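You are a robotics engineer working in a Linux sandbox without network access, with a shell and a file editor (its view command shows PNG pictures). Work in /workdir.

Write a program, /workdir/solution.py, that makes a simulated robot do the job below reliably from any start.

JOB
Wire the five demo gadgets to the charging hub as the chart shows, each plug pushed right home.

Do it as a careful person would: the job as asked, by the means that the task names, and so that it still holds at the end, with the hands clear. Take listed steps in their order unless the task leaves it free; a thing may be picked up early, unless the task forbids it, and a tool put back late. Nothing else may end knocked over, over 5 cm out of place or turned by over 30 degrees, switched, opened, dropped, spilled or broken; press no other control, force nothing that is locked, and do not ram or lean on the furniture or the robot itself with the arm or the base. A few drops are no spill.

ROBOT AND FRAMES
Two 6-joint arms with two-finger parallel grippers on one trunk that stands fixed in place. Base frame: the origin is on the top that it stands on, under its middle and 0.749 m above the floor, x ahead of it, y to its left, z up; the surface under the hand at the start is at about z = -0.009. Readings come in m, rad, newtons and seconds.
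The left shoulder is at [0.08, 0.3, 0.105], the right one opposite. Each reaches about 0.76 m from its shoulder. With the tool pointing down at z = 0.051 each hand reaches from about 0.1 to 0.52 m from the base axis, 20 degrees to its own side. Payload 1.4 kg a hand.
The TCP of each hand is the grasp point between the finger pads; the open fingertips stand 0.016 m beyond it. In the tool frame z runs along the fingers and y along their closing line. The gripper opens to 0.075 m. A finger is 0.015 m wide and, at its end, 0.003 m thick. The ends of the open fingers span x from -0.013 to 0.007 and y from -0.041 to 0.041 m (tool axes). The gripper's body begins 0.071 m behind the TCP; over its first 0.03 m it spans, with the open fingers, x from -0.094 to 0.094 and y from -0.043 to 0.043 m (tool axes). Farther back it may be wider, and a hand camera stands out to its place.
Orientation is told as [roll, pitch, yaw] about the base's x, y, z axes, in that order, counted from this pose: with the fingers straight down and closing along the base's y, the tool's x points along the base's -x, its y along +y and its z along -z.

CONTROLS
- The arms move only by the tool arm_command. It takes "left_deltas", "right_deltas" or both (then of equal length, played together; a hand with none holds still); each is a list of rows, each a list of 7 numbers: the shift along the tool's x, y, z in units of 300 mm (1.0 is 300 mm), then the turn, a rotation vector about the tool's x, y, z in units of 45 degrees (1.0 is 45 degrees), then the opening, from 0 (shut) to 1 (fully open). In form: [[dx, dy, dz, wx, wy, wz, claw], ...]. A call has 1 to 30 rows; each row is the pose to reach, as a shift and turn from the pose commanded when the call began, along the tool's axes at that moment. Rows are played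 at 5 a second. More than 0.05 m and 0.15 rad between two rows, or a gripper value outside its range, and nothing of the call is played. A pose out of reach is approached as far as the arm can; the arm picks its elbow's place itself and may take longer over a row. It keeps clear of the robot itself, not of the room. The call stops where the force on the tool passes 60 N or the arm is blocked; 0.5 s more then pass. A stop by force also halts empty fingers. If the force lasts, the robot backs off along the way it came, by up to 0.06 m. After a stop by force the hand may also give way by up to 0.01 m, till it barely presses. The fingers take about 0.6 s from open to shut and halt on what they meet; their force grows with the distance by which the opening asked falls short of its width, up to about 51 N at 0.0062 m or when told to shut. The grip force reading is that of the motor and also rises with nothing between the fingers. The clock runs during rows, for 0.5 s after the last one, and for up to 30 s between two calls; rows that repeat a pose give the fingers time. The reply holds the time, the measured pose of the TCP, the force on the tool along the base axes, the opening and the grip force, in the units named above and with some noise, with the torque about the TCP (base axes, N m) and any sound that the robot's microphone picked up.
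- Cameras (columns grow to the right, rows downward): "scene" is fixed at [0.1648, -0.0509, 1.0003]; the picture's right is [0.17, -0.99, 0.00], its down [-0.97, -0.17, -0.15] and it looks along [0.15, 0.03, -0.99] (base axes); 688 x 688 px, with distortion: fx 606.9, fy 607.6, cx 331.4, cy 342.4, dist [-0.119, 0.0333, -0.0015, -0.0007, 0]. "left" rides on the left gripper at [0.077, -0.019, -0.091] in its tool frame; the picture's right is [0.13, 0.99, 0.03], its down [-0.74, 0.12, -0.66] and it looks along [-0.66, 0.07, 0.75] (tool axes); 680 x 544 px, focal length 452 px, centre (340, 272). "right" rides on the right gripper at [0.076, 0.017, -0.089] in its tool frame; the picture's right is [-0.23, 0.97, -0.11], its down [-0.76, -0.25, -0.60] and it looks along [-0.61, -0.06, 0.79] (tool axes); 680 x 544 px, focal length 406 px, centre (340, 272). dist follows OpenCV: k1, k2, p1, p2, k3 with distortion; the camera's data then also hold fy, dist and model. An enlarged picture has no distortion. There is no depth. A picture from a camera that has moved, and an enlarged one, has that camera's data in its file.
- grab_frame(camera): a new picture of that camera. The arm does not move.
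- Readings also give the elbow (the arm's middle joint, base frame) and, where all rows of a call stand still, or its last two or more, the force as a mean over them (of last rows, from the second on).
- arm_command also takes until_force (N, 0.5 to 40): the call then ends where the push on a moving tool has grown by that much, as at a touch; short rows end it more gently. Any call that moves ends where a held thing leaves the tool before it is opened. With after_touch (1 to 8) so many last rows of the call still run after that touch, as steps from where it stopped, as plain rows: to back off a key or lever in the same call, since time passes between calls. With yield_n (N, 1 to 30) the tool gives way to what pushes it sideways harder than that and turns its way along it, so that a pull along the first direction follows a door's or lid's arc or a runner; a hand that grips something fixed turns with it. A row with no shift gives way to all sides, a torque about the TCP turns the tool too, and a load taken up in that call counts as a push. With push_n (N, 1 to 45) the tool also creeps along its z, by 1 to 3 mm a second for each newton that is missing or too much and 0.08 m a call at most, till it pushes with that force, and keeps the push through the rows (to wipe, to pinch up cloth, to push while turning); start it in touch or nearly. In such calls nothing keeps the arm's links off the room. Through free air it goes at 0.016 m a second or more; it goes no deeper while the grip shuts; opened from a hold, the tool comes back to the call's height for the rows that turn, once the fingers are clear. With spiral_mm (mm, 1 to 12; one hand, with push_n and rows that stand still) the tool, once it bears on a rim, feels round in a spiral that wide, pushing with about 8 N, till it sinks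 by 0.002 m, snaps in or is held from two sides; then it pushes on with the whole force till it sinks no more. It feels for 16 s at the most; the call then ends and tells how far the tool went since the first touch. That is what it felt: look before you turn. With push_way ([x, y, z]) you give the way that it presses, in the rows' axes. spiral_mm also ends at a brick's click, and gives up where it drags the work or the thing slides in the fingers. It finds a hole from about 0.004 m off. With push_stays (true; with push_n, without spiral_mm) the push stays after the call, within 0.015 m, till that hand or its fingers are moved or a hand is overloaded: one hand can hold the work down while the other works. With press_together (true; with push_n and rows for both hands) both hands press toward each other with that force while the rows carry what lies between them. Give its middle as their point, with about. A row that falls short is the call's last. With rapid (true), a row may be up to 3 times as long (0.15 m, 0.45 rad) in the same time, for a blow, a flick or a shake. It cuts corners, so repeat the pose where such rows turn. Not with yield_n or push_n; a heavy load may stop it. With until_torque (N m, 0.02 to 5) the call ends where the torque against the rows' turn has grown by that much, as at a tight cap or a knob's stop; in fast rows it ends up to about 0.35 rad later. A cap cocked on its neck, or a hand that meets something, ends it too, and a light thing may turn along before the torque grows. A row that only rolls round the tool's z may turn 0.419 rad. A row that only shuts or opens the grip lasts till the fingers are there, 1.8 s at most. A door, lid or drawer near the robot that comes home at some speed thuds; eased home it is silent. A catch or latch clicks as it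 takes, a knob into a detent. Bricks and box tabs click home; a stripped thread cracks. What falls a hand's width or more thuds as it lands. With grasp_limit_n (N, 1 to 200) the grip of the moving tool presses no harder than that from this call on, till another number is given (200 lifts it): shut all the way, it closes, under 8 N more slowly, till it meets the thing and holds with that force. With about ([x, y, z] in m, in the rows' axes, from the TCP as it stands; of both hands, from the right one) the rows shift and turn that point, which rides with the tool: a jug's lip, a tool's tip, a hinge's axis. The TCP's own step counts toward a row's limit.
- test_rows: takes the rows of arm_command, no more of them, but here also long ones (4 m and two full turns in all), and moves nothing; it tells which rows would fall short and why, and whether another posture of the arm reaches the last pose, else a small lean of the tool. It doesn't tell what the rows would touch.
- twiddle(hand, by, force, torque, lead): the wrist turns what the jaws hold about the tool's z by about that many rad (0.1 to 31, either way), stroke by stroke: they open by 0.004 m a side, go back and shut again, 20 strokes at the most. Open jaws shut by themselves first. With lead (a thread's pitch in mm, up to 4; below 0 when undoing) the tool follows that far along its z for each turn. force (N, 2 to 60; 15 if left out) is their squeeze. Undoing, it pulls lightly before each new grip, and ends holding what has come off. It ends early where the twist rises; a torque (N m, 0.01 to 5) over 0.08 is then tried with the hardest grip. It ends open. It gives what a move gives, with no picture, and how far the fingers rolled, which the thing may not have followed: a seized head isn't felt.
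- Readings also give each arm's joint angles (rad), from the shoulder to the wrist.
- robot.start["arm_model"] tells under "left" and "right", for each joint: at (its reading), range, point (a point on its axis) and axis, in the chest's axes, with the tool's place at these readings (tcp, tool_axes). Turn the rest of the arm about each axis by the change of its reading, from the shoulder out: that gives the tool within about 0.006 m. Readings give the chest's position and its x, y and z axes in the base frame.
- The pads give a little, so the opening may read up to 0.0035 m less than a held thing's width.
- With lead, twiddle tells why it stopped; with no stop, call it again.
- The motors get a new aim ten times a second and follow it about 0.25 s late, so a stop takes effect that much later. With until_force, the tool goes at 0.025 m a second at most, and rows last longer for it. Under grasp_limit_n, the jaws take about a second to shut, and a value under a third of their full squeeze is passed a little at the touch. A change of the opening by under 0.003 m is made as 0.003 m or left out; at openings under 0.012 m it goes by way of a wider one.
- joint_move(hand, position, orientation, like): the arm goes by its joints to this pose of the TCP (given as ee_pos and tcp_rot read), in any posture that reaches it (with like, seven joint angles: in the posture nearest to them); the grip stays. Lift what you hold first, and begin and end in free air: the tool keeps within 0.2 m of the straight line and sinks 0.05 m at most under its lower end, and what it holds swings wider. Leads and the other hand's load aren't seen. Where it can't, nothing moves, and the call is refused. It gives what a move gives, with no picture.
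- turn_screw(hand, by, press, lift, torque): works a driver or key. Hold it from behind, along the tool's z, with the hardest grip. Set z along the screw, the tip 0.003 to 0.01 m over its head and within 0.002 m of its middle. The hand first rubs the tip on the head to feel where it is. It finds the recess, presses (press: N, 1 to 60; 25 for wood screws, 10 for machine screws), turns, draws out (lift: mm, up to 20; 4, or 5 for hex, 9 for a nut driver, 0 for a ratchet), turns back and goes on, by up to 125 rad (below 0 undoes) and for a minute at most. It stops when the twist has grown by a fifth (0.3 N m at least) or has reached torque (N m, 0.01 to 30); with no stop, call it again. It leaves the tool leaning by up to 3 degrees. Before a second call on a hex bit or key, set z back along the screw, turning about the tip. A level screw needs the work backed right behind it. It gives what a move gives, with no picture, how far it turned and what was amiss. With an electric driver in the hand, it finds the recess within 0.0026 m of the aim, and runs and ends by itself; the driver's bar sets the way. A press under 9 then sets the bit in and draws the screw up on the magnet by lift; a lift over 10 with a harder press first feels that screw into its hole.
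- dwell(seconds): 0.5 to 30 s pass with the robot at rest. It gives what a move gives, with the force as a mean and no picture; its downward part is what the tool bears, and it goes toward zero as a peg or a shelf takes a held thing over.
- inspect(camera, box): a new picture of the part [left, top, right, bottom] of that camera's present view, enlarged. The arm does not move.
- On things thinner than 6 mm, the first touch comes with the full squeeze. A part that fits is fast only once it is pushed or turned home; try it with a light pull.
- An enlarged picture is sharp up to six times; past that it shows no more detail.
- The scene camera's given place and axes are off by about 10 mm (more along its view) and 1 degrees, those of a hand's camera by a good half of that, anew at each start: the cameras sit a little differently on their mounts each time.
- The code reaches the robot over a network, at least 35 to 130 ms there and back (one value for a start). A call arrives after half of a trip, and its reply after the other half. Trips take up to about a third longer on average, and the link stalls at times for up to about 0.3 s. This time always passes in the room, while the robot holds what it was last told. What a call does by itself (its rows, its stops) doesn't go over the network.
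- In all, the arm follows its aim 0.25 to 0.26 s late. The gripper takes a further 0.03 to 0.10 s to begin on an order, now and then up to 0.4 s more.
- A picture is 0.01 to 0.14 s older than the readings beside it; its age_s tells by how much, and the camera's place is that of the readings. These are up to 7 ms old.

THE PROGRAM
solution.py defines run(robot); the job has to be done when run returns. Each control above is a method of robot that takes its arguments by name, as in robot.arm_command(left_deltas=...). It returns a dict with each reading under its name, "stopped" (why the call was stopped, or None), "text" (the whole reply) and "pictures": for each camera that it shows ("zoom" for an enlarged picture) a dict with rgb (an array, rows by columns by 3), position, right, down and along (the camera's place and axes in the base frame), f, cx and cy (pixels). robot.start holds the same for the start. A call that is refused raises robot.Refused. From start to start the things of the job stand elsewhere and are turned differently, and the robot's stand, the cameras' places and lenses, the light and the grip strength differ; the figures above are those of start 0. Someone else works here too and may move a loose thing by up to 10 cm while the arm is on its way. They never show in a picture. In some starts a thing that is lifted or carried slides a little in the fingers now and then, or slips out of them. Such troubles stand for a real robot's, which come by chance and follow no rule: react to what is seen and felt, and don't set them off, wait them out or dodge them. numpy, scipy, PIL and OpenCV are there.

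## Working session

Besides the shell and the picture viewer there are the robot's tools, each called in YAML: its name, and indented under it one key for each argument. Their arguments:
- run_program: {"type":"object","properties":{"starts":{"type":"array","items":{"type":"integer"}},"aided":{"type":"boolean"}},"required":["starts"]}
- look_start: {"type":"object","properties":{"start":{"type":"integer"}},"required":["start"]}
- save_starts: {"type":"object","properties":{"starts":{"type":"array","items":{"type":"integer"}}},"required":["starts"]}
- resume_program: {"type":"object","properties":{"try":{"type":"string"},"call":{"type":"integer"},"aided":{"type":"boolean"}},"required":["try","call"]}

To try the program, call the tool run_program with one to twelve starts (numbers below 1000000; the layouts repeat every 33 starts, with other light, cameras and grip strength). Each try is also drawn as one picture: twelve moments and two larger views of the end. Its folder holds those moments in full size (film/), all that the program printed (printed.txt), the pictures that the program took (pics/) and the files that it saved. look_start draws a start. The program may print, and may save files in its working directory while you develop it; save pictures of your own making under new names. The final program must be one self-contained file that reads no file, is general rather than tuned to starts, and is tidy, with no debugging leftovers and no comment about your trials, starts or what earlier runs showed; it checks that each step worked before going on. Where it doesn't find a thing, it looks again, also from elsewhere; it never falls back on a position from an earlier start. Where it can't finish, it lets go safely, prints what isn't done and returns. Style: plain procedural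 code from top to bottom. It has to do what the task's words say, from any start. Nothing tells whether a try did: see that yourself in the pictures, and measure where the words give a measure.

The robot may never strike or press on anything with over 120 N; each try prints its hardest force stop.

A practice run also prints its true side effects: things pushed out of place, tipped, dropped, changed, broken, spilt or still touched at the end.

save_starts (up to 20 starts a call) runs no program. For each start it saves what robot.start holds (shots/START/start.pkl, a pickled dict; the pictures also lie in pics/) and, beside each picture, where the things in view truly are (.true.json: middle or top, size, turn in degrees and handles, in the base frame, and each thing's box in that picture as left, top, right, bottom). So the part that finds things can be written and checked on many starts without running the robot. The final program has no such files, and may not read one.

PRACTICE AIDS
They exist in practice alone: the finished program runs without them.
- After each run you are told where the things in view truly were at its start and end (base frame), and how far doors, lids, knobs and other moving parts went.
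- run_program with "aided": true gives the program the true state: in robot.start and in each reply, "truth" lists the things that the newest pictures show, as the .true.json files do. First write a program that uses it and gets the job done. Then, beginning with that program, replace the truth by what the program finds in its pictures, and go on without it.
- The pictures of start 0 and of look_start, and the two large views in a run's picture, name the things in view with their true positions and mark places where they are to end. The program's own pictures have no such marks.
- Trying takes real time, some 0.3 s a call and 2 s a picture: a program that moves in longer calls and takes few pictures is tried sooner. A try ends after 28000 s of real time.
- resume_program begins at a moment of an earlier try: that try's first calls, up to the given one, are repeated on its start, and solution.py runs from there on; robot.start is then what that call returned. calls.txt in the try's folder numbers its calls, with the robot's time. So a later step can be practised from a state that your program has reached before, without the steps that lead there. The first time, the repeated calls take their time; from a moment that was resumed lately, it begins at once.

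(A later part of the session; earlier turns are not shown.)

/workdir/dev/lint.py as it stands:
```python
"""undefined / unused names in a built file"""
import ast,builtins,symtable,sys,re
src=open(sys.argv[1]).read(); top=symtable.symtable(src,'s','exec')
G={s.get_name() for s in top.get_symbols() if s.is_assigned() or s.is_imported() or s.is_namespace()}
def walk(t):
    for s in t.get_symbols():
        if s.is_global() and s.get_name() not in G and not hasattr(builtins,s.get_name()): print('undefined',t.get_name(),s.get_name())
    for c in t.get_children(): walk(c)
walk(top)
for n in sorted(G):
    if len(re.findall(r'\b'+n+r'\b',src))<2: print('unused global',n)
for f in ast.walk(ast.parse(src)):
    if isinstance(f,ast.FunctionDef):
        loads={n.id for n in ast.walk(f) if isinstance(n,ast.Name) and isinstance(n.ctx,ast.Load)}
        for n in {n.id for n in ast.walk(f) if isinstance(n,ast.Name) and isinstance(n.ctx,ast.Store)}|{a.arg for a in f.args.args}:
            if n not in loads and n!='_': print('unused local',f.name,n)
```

```bash
cd /workdir && ls runs | tail -20 && for d in runs/071_*; do echo "== $d"; grep -cE 'STOPPED|blocked' $d/out.txt; grep -E 'STOPPED|blocked|pop|OUT|AGAIN|LINE' $d/out.txt | cut -c1-200 | head -20; cat $d/printed.txt | tail -5; done
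```

```text
069_start114
069_start117
069_start119
069_start123
069_start124
069_start126
069_start127
069_start131
069_start137
070_start124
070_start126
070_start137
071_start120
071_start121
071_start130
071_start133
071_start157
071_start159
071_start160
071_start170
== runs/071_start120
0
[840 1000] LINE [-0.3 0.4 -0.1 0 0.2 0 0 0.1 0.6 0]
== runs/071_start121
0
[659 791] LINE [-0.4 0.4 0 0 0.2 0 -0.1 0 0.3 0.3]
== runs/071_start130
0
[683 824] LINE [-0.4 0.1 -0 0.1 0.3 0 0.1 0 0 0.3]
== runs/071_start133
0
[775 1026] LINE [-0.5 0.3 0 0 0.2 0 -1.1 0.1 0 0.1]
== runs/071_start157
1
[568 726] STOPPED ['(right hand): the held thing left the tool; the commanded pose is now '] [191 66 43]
[763 965] LINE [-0 0.2 -0.2 0 0 0 0.2 0 0 0.3]
== runs/071_start159
0
[954 1214] LINE [-0.4 0.3 0 0.1 0.2 0 -0.1 0 0.1 0.4]
== runs/071_start160
0
[805 947] LINE [-0.2 0.5 -0.1 0.3 0.3 0 0 0 0.1 0]
== runs/071_start170
0
[1002 1130] LINE [-0.4 0.6 0 0 0.4 0 -0.2 0 0 0.3]
```

```bash
cd /workdir && cat > dev/ends/e71.py <<'EOF'
D={157:([401,109,11,390,69,12,380,30,12,370,-10,12,360,-49,12],[461,116,60,488,216,60,410,-86,60,437,15,59,385,-187,59]),
159:([298,98,12,298,57,12,297,16,12,296,-25,12,296,-67,12],[361,119,59,359,223,59,357,-89,59,356,15,59,353,-193,59]),
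170:([313,9,17,312,-32,16,311,-72,16,310,-114,17,309,-155,17],[373,29,65,376,133,63,367,-179,65,370,-75,63,364,-284,63]),
133:([378,110,10,371,69,10,364,29,10,357,-11,10,350,-51,11],[438,122,59,457,224,59,403,-83,59,422,19,58,386,-186,58]),
130:([379,147,11,377,105,11,376,63,11,374,20,11,372,-22,12],[439,163,59,445,267,57,430,-45,59,436,60,58,427,-148,58]),
160:([415,139,12,407,97,12,399,55,11,391,13,12,383,-30,12],[479,145,58,498,247,59,440,-60,58,459,43,58,420,-162,58]),
121:([349,81,11,343,39,11,338,-3,11,332,-45,11,326,-87,11],[410,92,59,425,195,58,382,-114,59,397,-11,58,369,-217,57]),
120:([364,64,18,366,21,18,367,-23,18,369,-66,18,370,-109,17],[423,83,65,421,187,65,431,-125,66,428,-21,64,436,-229,64])}
EOF
python3 dev/judge.py 71; cat dev/judge.py; cat final.sh; wc -l src/*.py
```

```text
71 157  n 2   .   .   .   .   .   .   .   .   .   . aside 1.0 
71 159  n 2   .   .   .   .   .   .   .   .   .   . aside 0.0 
71 170  n 2   .   .   .   .   .   .   .   .   .   . aside 1.0 
71 133  n 2   .   .   .   .   .   .   .   .   .   . aside 0.0 
71 130  n 2   .   .   .   .   .   .   .   .   .   . aside 1.0 
71 160  n 2   .   .   .   .   .   .   .   .   .   . aside 0.0 
71 121  n 1   .   .   .   .   .   .   .   .   .   . aside 0.0 
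71 120  n 1   .   .   .   .   .   .   .   .   .   . aside 0.0 
"""judge.py FILE.. : how short each plug is by the true end positions; other tries of the layout help to find the seats"""
import numpy as np,sys,glob
ALL={}
for f in sorted(glob.glob('/workdir/dev/ends/e*.py')):
    G={}; exec(open(f).read().split('np.set_print')[0],G)
    for s,(h,g) in G['D'].items(): ALL[f[-5:-3],s]=np.reshape(h+g,(10,3)).astype(float)[:,:2]
K=np.array([0]*5+[1,2,1,2,2])
for (run,s),P in ALL.items():
    if run not in sys.argv[1:]: continue
    same=np.array([Q for (r,t),Q in ALL.items() if t%33==s%33])
    d=P[0]-P[4]; a0=np.arctan2(-d[0],d[1])
    def seats(a):
        x=(same@[np.cos(a),np.sin(a)]).max(0); ref=np.zeros(10)
        for k in range(3): y=x[K==k]; ref[K==k]=y[y>y.max()-1.1].mean()
        return ref,np.minimum(np.abs(ref-x),1.2).sum()
    a=min(a0+np.arange(-0.03,0.03,0.0002),key=lambda a:seats(a)[1]); o=seats(a)[0]-P@[np.cos(a),np.sin(a)]
    v=P@[-np.sin(a),np.cos(a)]; v=v[5:]-np.median(v[5:]-[104,208,-104,0,-208])-[104,208,-104,0,-208]
    print(run,str(s).ljust(4),'n',len(same),' '.join('%3.1f'%x if x>0.75 else '  .' for x in o),'aside',np.abs(v).max().round(),'  <<<' if o.max()>1.4 else '')
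#!/bin/bash
# final build: src without the DEV lines
python3 - "$@" <<'P'
import glob,sys
s='\n\n\n'.join(open(f).read().strip('\n') for f in sorted(glob.glob('/workdir/src/*.py')))+'\n'
s=''.join(l for l in s.splitlines(True) if not l.rstrip().endswith('# DEV'))
compile(s,'solution.py','exec'); open(sys.argv[1] if sys.argv[1:] else '/workdir/solution.py','w').write(s)
P
   109 src/a_head.py
   145 src/b_arm.py
    95 src/c_cam.py
   181 src/d_scene.py
   142 src/e_rig.py
   131 src/f_hand.py
    65 src/g_chart.py
   150 src/h_motion.py
    70 src/h_true.py
   164 src/i_survey.py
   467 src/j_plan.py
   475 src/k_act.py
    77 src/l_run.py
  2271 total
```

```bash
cd /workdir && ./final.sh && python3 dev/lint.py solution.py && cmp solution.py dev/snap/071/solution_final.txt && echo same && grep -n -B8 -A12 'STOPPED' runs/071_start157/out.txt | cut -c1-180
```

```text
same
170-[543 696]   push home (2 5 -1.5 1.8) (2 3.2 -0.2 0.3) (19 9.8 -1.8 2.5) (2 6.9 0.1 0.0) 
171-[545 701]   firm [0.1 0 0] 12 24
172-[547 703] RESULT the gadget end of lead 5 True
173-[553 708] ORDER rl 1.8 pl 0.3
174-[553 708] JOB purple large turn 0 ([188 81] 101 14.8 1.6) truth None ('plug in' 'right' 2.1 [0 -36 0] None)
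175-[556 715]   spot [-3 1 9] [1 -2 1] 0.89 0
176-[559 716]   refit [-1.7 -1.7 1.9] [-0.5 0.1 -0] 0.88
177-[566 722]   lower [-1.2 -0.7 16.5] [16.5 15.9 12.3 6.2 2.6 1.5 1.1] [0.4 0.9 1.1] 9.1
178:[568 726] STOPPED ['(right hand): the held thing left the tool; the commanded pose is now '] [191 66 43]
179-[568 726]   gap wrong 0.0
180-[570 728] RESULT the hub end of lead 5 False
181-[576 734] ORDER rl 1.7 pl -1.5
182-[576 734] JOB purple large turn 1 ([188 78] 111 14.7 1.6) truth None ('plug in' 'right' 2.27 [0 -36 0] None)
183-[579 742]   spot [-1 3 9] [1 -2 3] 0.92 0
184-[582 744]   refit [-2.6 -1.7 2] [-0.8 0.3 -0.4] 0.91
185-[589 750]   lower [-3.1 0.4 13] [13 12.8 10.9 6 2.4 0.9 0.8] [0.4 0.9 0.8] 8.8
186-[592 753]   held [-5 -0 -3.5] [0.2 -36.2 1.3] 0.55 gap 14.3 0.947
187-[595 759]   lean [-1.5 -1.8 -0.2] [-1.5 -1.9 -0.2]
188-[596 759]   held [-4.8 0 -3.6] [0.5 -36.2 0.9] 0.55 gap 14.3 0.947
189-[597 759]   socket [0 -0.5 -0.1] 0.99
190-[599 764]   sight [-0.6 -4.1 2.6] [-0.2 -1.1 0.2]
```

```bash
cd /workdir && sed -n 1,420p solution.py
```

```text
"""Wire the demo gadgets to the charging hub as the chart shows."""
import itertools

import cv2
import numpy as np
from scipy import ndimage, optimize
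from scipy.spatial import KDTree
from scipy.spatial.transform import Rotation

MM = 0.001
DEG = np.pi / 180
UP = np.array([0.0, 0.0, 1.0])
FINGERS_DOWN = np.diag([-1.0, 1.0, -1.0])
FULL_OPENING = 0.075
FINGER_HEEL = np.array([6.0, 0.0, 16.0]) * MM      # the fingertips' corner on the camera's side (tool axes)
FINGERTIP = np.array([2.5, 0.0, 13.6]) * MM        # where their outline ends in that camera's view
FINGERTIP_THICKNESS = 2.5 * MM
JOINT_STIFFNESS = np.array([80.0, 80.0, 80.0, 80.0, 10.0, 10.0, 10.0])     # N m / rad
JOINT_SPREAD = np.array([1.2, 1.5, 0.0, 1.5, 2.5, 2.0, 2.5]) * DEG         # how far off their readings may be
CALIBRATION_SPREAD = np.r_[JOINT_SPREAD, JOINT_SPREAD, 0.005, DEG, 0.015, 0.015, 0.02]     # arms, table, camera above
USUAL_LAG = np.array([3.0, 0.0, 2.5]) * MM         # of a hand that moves ahead

# Usual proportions of the plugs and their sockets; the scale of each kind is measured in the grip.
# A plug's sizes: its body's length, width, height and edge radius, and the length of its metal.
PLUG_SIZE = {"large": np.array([26.3, 16.0, 8.07, 2.38, 8.6]) * MM,
             "small": np.array([27.05, 13.0, 8.25, 2.39, 6.6]) * MM,
             "round": np.array([26.8, 11.0, 10.95, 2.5, 9.1]) * MM}
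SOCKET_SIZE = {"large": np.array([13.0, 5.6]) * MM, "small": np.array([9.5, 3.7]) * MM,
               "round": np.array([6.7, 6.7]) * MM}
PORT_PITCH = 0.043
PORT_HEIGHT = 0.019
HUB_HEIGHT = 0.036
GADGET_SOCKET = np.array([0.066, 0.105, 0.065])    # behind the hub's face, from one to the next, over the table
FAR_ASIDE = 3.5 * PORT_PITCH
LABEL = np.array([-0.008, 0.0, -0.022])            # a gadget's label, from its socket
CHART = np.array([0.2, 0.0, 0.21])                 # where to look for the chart, from the hub
TABLE_MAP = np.moveaxis(np.mgrid[560:20:-1, 480:-480:-1, 2:3][..., 0], 0, -1) * MM
VIEWPOINTS = ((0.2, -0.1, -70, 15), (0.18, 0.0, 40, 3), (0.16, 0.12, 0, 5), (0.18, 0.14, -82, 5),
              (0.23, 0.32, -50, 5))                # of the left hand: x, y, heading and tilt in degrees
CARRY_HEIGHT = 0.095
MEETING_HEIGHT = 0.13
HEEL_BEHIND = {"large": 5.5 * MM, "small": 10 * MM, "round": 7 * MM}       # the middle of a plug's body
PLUGGING_TILTS = {"large": (36, 29, 42), "small": (43,), "round": (40,)}   # degrees, the best first
TILT_AT_TALL_GADGET = np.array([10, 32]) * MM, np.array([50, 40]) * DEG    # by the heel's distance from its face
FIT_REACHES = (5, 4, 3, 2, 1.2, 0.7, 0.5)                                  # mm, round by round
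HALF_ROLLED = np.array([35, 53]) * DEG             # between these, a plug can be taken as flat or as on edge
FINGER_PLAY = 0.008
PAD_GIVE = 0.001
SCALE_SPREAD = {"large": 0.03, "small": 0.005, "round": 0.05}
LEAD_LENGTH = 0.335                                # from plug to plug
CORD_REACH = 0.225
CORD_ROUND_CORNER = 0.33                           # its length, were its bend drawn out to a sharp corner
TRIAL_HEIGHTS = ((0,), (0, 0.9, -0.9), (0, 1.7, -1.7))     # mm over the socket as seen, after each sighting
SWAYS = (0.5, 1, 0.3, -0.5, -1, -0.3, 1, 2, 0.6, -1, -2, -0.6, 0)      # N
PUSHES = (19, 24, 29, 35)                                               # N
FIRM_PUSHES = (26, 24, 22, 20, 18, 16)                                  # N
PULLS = (6, 12, 18, 24)                                                 # N
MOST_WIND_UP = 0.59                                # rad; held wound up farther, the arm counts as blocked
SEAT_PLAY = 1.1 * MM                               # a plug that has come out farther is pushed back
ROW_PLAY = 2 * MM                                  # likewise one that stands out farther from the row of its kind
MOST_TURNS = 24

# The hand as balls (tool x, y, z and radius), and what it has to keep out of as boxes (lowest and highest corner).
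FINGER_BALLS = np.array([[5, 1.5, 15, 2], [-6, 1.5, 15, 2], [3, 3, 2, 3], [-18, 3, 2, 3], [2, 4, -10, 4],
                         [-28, 4, -10, 4], [0, 6, -24, 7], [-40, 6, -24, 7], [-3, 9, -38, 9], [-53, 9, -38, 9],
                         [-6, 13, -58, 13], [-80, 13, -58, 13]]) * MM
HAND_BALLS = np.array([[x, y, -88, 18] for x in (-78, -44, -10) for y in (-28, 28)]
                      + [[30, 0, -100, 18], [60, 0, -105, 18], [-44, 0, -120, 40]]) * MM
STAND_BOXES = [([-0.02, -0.02, -1], [0.02, 0.02, 1]), ([-0.045, -0.045, -1], [0.05, 0.045, 0.04]),    # camera pole
               ([-1, 0.19, -1], [0.105, 0.41, 0.02]), ([-1, 0.25, -1], [0.13, 0.35, 0.15]),           # own base
               ([-1, -0.41, -1], [0.105, -0.19, 0.02]), ([-1, -1, -1], [0.11, -0.22, 0.45])]          # other arm
RIG_BOXES = [([0.058, -0.27, -1], [1, 0.27, 0.05]), ([0.064, -0.25, -1], [1, 0.25, 0.19]),             # riser, gadgets
             ([0.16, -0.36, -1], [1, 0.36, 1])]                                                        # chart


# ---------------------------------------------------------------- geometry

def turn(vector):
    return Rotation.from_rotvec(vector).as_matrix()


def turn_vector(matrix):
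    return Rotation.from_matrix(matrix).as_rotvec()


def wrap(angle):
    return (angle + np.pi) % (2 * np.pi) - np.pi


def unit(vector):
    return vector / np.linalg.norm(vector, axis=-1, keepdims=True)


def heading_of(way):
    return np.arctan2(way[1], way[0])


def attitude(heading, tilt):
    """Tool axes with the fingers closing level and leaning ahead along the heading."""
    return turn(UP * heading) @ turn([0.0, -tilt, 0.0]) @ FINGERS_DOWN


def chain(first, second):
    """Product of two poses, each a place and a rotation."""
    return first[0] + first[1] @ second[0], first[1] @ second[1]


def inverse(pose):
    return -pose[1].T @ pose[0], pose[1].T


# ---------------------------------------------------------------- arms

def make_arm(robot, name):
    """Link lengths, joint zeros and present state of one arm."""
    model = robot.start["arm_model"][name]
    chest = np.array(robot.start["chest position"])
    point, axis = np.array(model["point"]) + chest, np.array(model["axis"])
    tcp, axes = np.array(model["tcp"]) + chest, np.array(model["tool_axes"]).T
    wrist = point[6] + axis[6] * ((point[5] - point[6]) @ axis[6])
    arm = {
        "robot": robot, "name": name, "side": np.sign(point[0, 1]), "base": point[0] * [1, 1, 0],
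        "shoulder": (np.linalg.norm((point[1] - point[0])[:2]), point[1, 2]),
        "links": np.linalg.norm(np.diff([point[1], point[3], point[4], wrist], axis=0), axis=1),
        "wrist": axes.T @ (wrist - tcp), "range": np.array(model["range"]), "zero": np.zeros(7),
        "sign": np.sign([axis[0, 2], -1, 0, -1, -1, axis[5, 0], axis[6, 2]]),
        "opening": FULL_OPENING, "heard": "", "lean": np.eye(3), "leans": [], "camera shift": np.zeros(3),
        "errors": np.zeros(7), "overreach": 0.0,
    }
    arm["zero"] = np.array(model["at"]) - joint_angles(arm, tcp, axes)
    note_readings(arm, robot.start)
    arm["aim"] = arm["p"], arm["R"]
    arm["camera"] = moved(robot.start["pictures"][name], inverse(arm["aim"]))
    return arm


def note_readings(arm, reply):
    name = arm["name"]
    R = Rotation.from_euler("xyz", reply[name + "_tcp_rot"]).as_matrix() @ FINGERS_DOWN
    arm["p"], arm["R"] = offset_pose(arm, (np.array(reply[name + "_ee_pos"]), R), arm["errors"])
    arm["gap"] = reply[name + "_gripper_width"]
    arm["force"] = np.array(reply[name + "_contact_force"])
    arm["t"] = reply["t"]
    arm["heard"] += " ".join(line for line in reply["text"].splitlines() if line.startswith("heard"))


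def joint_angles(arm, p, R):
    """Joint angles for a tool pose, or None beyond the arm's length."""
    w = p + R @ arm["wrist"] - arm["base"]
    yaw = np.arctan2(w[1], w[0])
    c, s = np.cos(yaw), np.sin(yaw)
    L = np.array([[c, s, 0], [-s, c, 0], [0, 0, 1]]) @ R
    side, dip = np.arcsin(np.clip(L[1, 2], -1, 1)), np.arctan2(L[2, 2], L[0, 2])
    upper, fore, link = arm["links"]
    r = np.hypot(w[0], w[1]) - link * np.cos(dip) - arm["shoulder"][0]
    z = w[2] - link * np.sin(dip) - arm["shoulder"][1]
    cosine = (r * r + z * z - upper * upper - fore * fore) / (2 * upper * fore)
    if abs(cosine) > 1:
        return None
    bend = -np.arccos(cosine)
    lift = np.arctan2(z, r) - np.arctan2(fore * np.sin(bend), upper + fore * cosine)
    ahead = np.array([-np.sin(dip), 0, np.cos(dip)])
    roll = np.arctan2(-ahead @ L[:, 1], -ahead @ L[:, 0])
    return arm["zero"] + arm["sign"] * np.array([yaw, lift, 0, bend, dip - lift - bend, side, roll])


def tool_pose(arm, q):
    yaw, lift, _, bend, nod, side, roll = (q - arm["zero"]) * arm["sign"]
    slopes = np.cumsum([lift, bend, nod])
    dip = slopes[2]
    wrist = [arm["shoulder"][0] + arm["links"] @ np.cos(slopes), 0, arm["shoulder"][1] + arm["links"] @ np.sin(slopes)]
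    z = np.array([np.cos(side) * np.cos(dip), np.sin(side), np.cos(side) * np.sin(dip)])
    x = turn(-z * roll) @ [np.sin(dip), 0, -np.cos(dip)]
    R = turn(UP * yaw) @ np.column_stack([x, np.cross(z, x), z])
    return turn(UP * yaw) @ wrist + arm["base"] - R @ arm["wrist"], R


def offset_pose(arm, pose, offsets):
    """The tool's pose with the joints turned on by these angles."""
    q = joint_angles(arm, *pose)
    return pose if q is None else tool_pose(arm, q + offsets)


def joint_margin(arm, p, R):
    """Angle left to the nearest joint limit; negative out of reach."""
    q = joint_angles(arm, p, R)
    if q is None:
        return -1.0
    spare = np.minimum(q - arm["range"][:, 0], arm["range"][:, 1] - q)
    return min(spare[arm["sign"] != 0].min(), q[3] - arm["zero"][3] - 0.3)


def as_rows(arm, poses):
    """The arguments that send the arm through these poses."""
    (p0, R0), *poses = (offset_pose(arm, pose, -arm["errors"]) for pose in [arm["aim"]] + poses)
    rows = [np.r_[R0.T @ (p - p0) / 0.3, turn_vector(R0.T @ R) / (45 * DEG), arm["opening"] / FULL_OPENING].tolist()
            for p, R in poses]
    return {arm["name"] + "_deltas": rows}


def can_follow(arm, poses):
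    some = poses[::-(len(poses) // 30 + 1)][::-1]
    return arm["name"] + " hand would fall short" not in arm["robot"].test_rows(**as_rows(arm, some))["text"]


def play(arm, poses, opening=None):
    """Move through the poses. False if the robot stopped short."""
    if opening is not None:
        arm["opening"] = opening
    for first in range(0, len(poses), 30):
        part = poses[first:first + 30]
        try:
            reply = arm["robot"].arm_command(**as_rows(arm, part))
        except arm["robot"].Refused:
            return False
        note_readings(arm, reply)
        if reply["stopped"] or "out of reach" in reply["text"]:
            arm["aim"] = arm["p"], arm["R"]
            return False
        arm["aim"] = part[-1]
    return True


def line(start, end, step):
    """Poses along a straight line, at most one step apart."""
    (p0, R0), (p1, R1) = start, end
    w = turn_vector(R1 @ R0.T)
    count = int(max(np.linalg.norm(p1 - p0) / step, np.linalg.norm(w) / 0.125)) + 1
    return [(p0 + (p1 - p0) * k / count, turn(w * k / count) @ R0) for k in range(1, count + 1)]


def move(arm, p, R=None, step=0.03, opening=None):
    return play(arm, line(arm["aim"], (p, arm["aim"][1] if R is None else R), step), opening)


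def swing(arm, start, end, step):
    """Poses of a long move: the wrist turns joint by joint, the tool keeps as straight as the joints allow."""
    q0, q1 = joint_angles(arm, *start), joint_angles(arm, *end)
    if q0 is None or q1 is None:
        return line(start, end, step)
    parts = np.linspace(0, 1, 241)[1:]
    arc = [tool_pose(arm, q0 + (q1 - q0) * t) for t in parts]
    least = min(joint_margin(arm, *start), joint_margin(arm, *end), 0.06) - 0.02
    for straight in (1.0, 0.7, 0.4, 0.0):
        path = [(p + straight * (start[0] + (end[0] - start[0]) * t - p), R) for t, (p, R) in zip(parts, arc)]
        if all(joint_margin(arm, *pose) > least for pose in path[::12]):
            break
    poses = [start]
    for pose, (p, R) in zip(path, path[1:]):
        if np.linalg.norm(p - poses[-1][0]) > step or np.linalg.norm(R - poses[-1][1]) > 0.18:
            poses.append(pose)
    return poses[1:] + [end]


# ---------------------------------------------------------------- pictures

def project(picture, points):
    """Pixel places of base-frame points."""
    v = np.asarray(points, float) - picture["position"]
    depth = np.maximum(v @ picture["along"], 1e-3)
    x, y = v @ picture["right"] / depth, v @ picture["down"] / depth
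    if "dist" in picture:
        k1, k2, p1, p2, k3 = picture["dist"]
        r = x * x + y * y
        s = 1 + r * (k1 + r * (k2 + r * k3))
        x, y = x * s + 2 * p1 * x * y + p2 * (r + 2 * x * x), y * s + p1 * (r + 2 * y * y) + 2 * p2 * x * y
    return np.stack([picture["cx"] + picture["f"] * x, picture["cy"] + picture.get("fy", picture["f"]) * y], -1)


def rays(picture, pixels):
    """Directions through the pixels of a picture without distortion."""
    xy = (np.asarray(pixels, float) - [picture["cx"], picture["cy"]]) / picture["f"]
    return unit(picture["along"] + xy[..., :1] * picture["right"] + xy[..., 1:] * picture["down"])


def sample(image, pixels):
    pixels = pixels.astype(np.float32)
    return cv2.remap(image, pixels[..., 0], pixels[..., 1], cv2.INTER_LINEAR)


def grid(origin, row_axis, rows, column_axis, columns):
    """Points of a plane, laid out as the pixels of a picture."""
    return origin + rows[:, None, None] * row_axis + columns[None, :, None] * column_axis


def camera_axes(picture):
    return np.column_stack([picture["right"], picture["down"], picture["along"]])


def moved(picture, pose):
    """The picture with its camera carried along by a pose."""
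    position, axes = chain(pose, (picture["position"], camera_axes(picture)))
    return dict(picture, position=position, right=axes[:, 0], down=axes[:, 1], along=axes[:, 2])


def enlarge(robot, camera, view, centre, zoom):
    size = np.array(view["rgb"].shape[1::-1])
    corner = np.clip(centre - size / zoom / 2, 0, size - size / zoom)
    box = np.round(np.r_[corner, corner + size / zoom]).astype(int)
    return robot.inspect(camera=camera, box=box.tolist())["pictures"]["zoom"]


def look(arm, target=None, zoom=1):
    """A picture from the hand, with the hand's pose (p, R) and its camera's place both corrected."""
    robot, name, mount = arm["robot"], arm["name"], arm["camera"]
    correction = arm["lean"] @ arm["camera shift"], arm["lean"]
    if target is None:
        picture = robot.grab_frame(camera=name)["pictures"][name]
    else:
        view = moved(mount, chain((arm["p"], arm["R"]), correction))
        picture = enlarge(robot, name, view, project(view, target), zoom)
    tool = chain((picture["position"], camera_axes(picture)), inverse((mount["position"], camera_axes(mount))))
    p, R = offset_pose(arm, tool, arm["errors"])
    picture = moved(moved(picture, inverse(tool)), chain((p, R), correction))
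    return dict(picture, p=p, R=R @ arm["lean"], gap=arm["gap"])


def take_tiles(world, points, pixel_size):
    """Enlarged pictures from above that together cover the points at about that size of pixel."""
    view = moved(world["view"], world["view's error"])
    size = np.array(view["rgb"].shape[1::-1])
    points = points.reshape(-1, 3)
    zoom = np.clip(np.median((points - view["position"]) @ view["along"]) / view["f"] / pixel_size, 1.05, 6)
    left = project(view, points)
    left = left[((left > 0) & (left < size)).all(1)]
    span, tiles = 0.94 * size / zoom, []
    while len(left):
        top = left[:, 1].min()
        centre = np.array([left[left[:, 1] < top + span[1], 0].min(), top]) + span / 2
        tiles.append(moved(enlarge(world["robot"], "scene", view, centre, zoom), world["view's error"]))
        left = left[(np.abs(left - centre) > span / 2 + 0.01).any(1)]
    return tiles


def mosaic(tiles, points):
    """Colours at a grid of points, from tiles brought to one exposure; 0 where none shows them."""
    image = np.zeros(points.shape, np.float32)
    covered = np.zeros(points.shape[:2], bool)
    for tile in tiles:
        pixels = project(tile, points)
        inside = ((pixels > 1) & (pixels < np.array(tile["rgb"].shape[1::-1]) - 2)).all(-1)
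        part = sample(tile["rgb"].astype(np.float32), pixels)
        if (inside & covered).sum() > 200:
            part *= image[inside & covered].mean(0) / part[inside & covered].mean(0)
        image[inside & ~covered] = part[inside & ~covered]
        covered |= inside
    return image


# ---------------------------------------------------------------- the table, seen from above

def hue_and_saturation(image):
    """Hue in degrees and saturation, with the colour cast of the grey things taken out."""
    image = image.astype(np.float32)
    some = image[::4, ::4].reshape(-1, 3)
    grey = some[(np.ptp(some, axis=1) < 0.27 * some.max(1)) & (some.max(1) > 30) & (some.max(1) < 250)]
    if len(grey):
        image = image / np.median(grey / grey.mean(1, keepdims=True), axis=0)
    hue, saturation, value = cv2.split(cv2.cvtColor(image, cv2.COLOR_RGB2HSV))
    return hue, saturation * value / (value + 12)


def colour_masks(image, hues, palest=0.2):
    """For each hue, how surely each pixel has it (0 to 1)."""
    hue, saturation = hue_and_saturation(image)
    vivid = np.clip(saturation / palest - 1, 0, 1)
    return np.array([vivid * np.clip((26 - np.abs((hue - h + 180) % 360 - 180)) / 8, 0, 1) for h in hues], np.float32)


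def find_hub(tiles):
    """The rig's frame, from the five white digits on the dark hub.

    Its origin is on the table under the middle port; its axes run into the ports, to the left and up.
    """
    points = grid(UP * 0.03, np.eye(3)[0], np.arange(0.55, 0.22, -MM), np.eye(3)[1], np.arange(0.4, -0.4, -MM))
    grey = mosaic(tiles, points).min(2)
    level = np.median(grey[grey > 0])
    ground = cv2.morphologyEx(cv2.GaussianBlur(grey, (0, 0), 1), cv2.MORPH_OPEN, np.ones((13, 13)))
    marks = cv2.GaussianBlur(np.maximum(grey - ground, 0), (0, 0), 3) / level
    around = (cv2.blur(grey, (27, 27)) * 729 - cv2.blur(grey, (17, 17)) * 289) / 440
    peaks = (marks == cv2.dilate(marks, np.ones((15, 15)))) & (marks > 0.1) & (around < 0.95 * level)
    spots, strength = points[peaks][:, :2], marks[peaks]
    best, row = 0, None
    for a in spots:
        for b in spots:
            for steps, first in ((4, 0), (3, 0), (3, -1)):
                step = (b - a) / steps
                if not (0.035 < np.hypot(*step) < 0.049 and -step[1] > 0.85 * np.hypot(*step)):
                    continue
                apart = np.linalg.norm((a + np.outer(np.arange(5) + first, step))[:, None] - spots, axis=2)
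                nearest, found = apart.argmin(1), apart.min(1) < 0.0035
                score = strength[nearest] @ found
                if found.sum() >= 4 and score > best:
                    best, row = score, (np.arange(-2, 3)[found], spots[nearest][found])
    if row is None:
        return None
    step, centre = np.polyfit(*row, 1)
    heading = np.arctan2(step[0], -step[1])
    axes = turn(UP * heading)
    return {"origin": np.r_[centre, -0.004] - 0.013 * axes[:, 0], "axes": axes, "heading": heading,
            "pitch": np.hypot(*step)}


def table_cells(points):
    """Places of points in the table map, as (column, row)."""
    return (TABLE_MAP[0, 0] - points)[..., 1::-1] / MM


def read_map(layer, points):
    cells = table_cells(points)
    return ndimage.map_coordinates(layer, [cells[..., 1], cells[..., 0]], order=1)


def patch(centre, heading, along, across):
    """Points of a level rectangle; along and across are given in mm."""
    axes = turn(UP * heading)
    return grid(centre, axes[:, 0], np.asarray(along) * MM, axes[:, 1], np.asarray(across) * MM)


def plug_template():
```

```bash
cd /workdir && ./final.sh && python3 dev/lint.py solution.py && cmp solution.py dev/snap/071/solution_final.txt && echo same; ls runs | tail -3
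```

```text
same
071_start159
071_start160
071_start170
```

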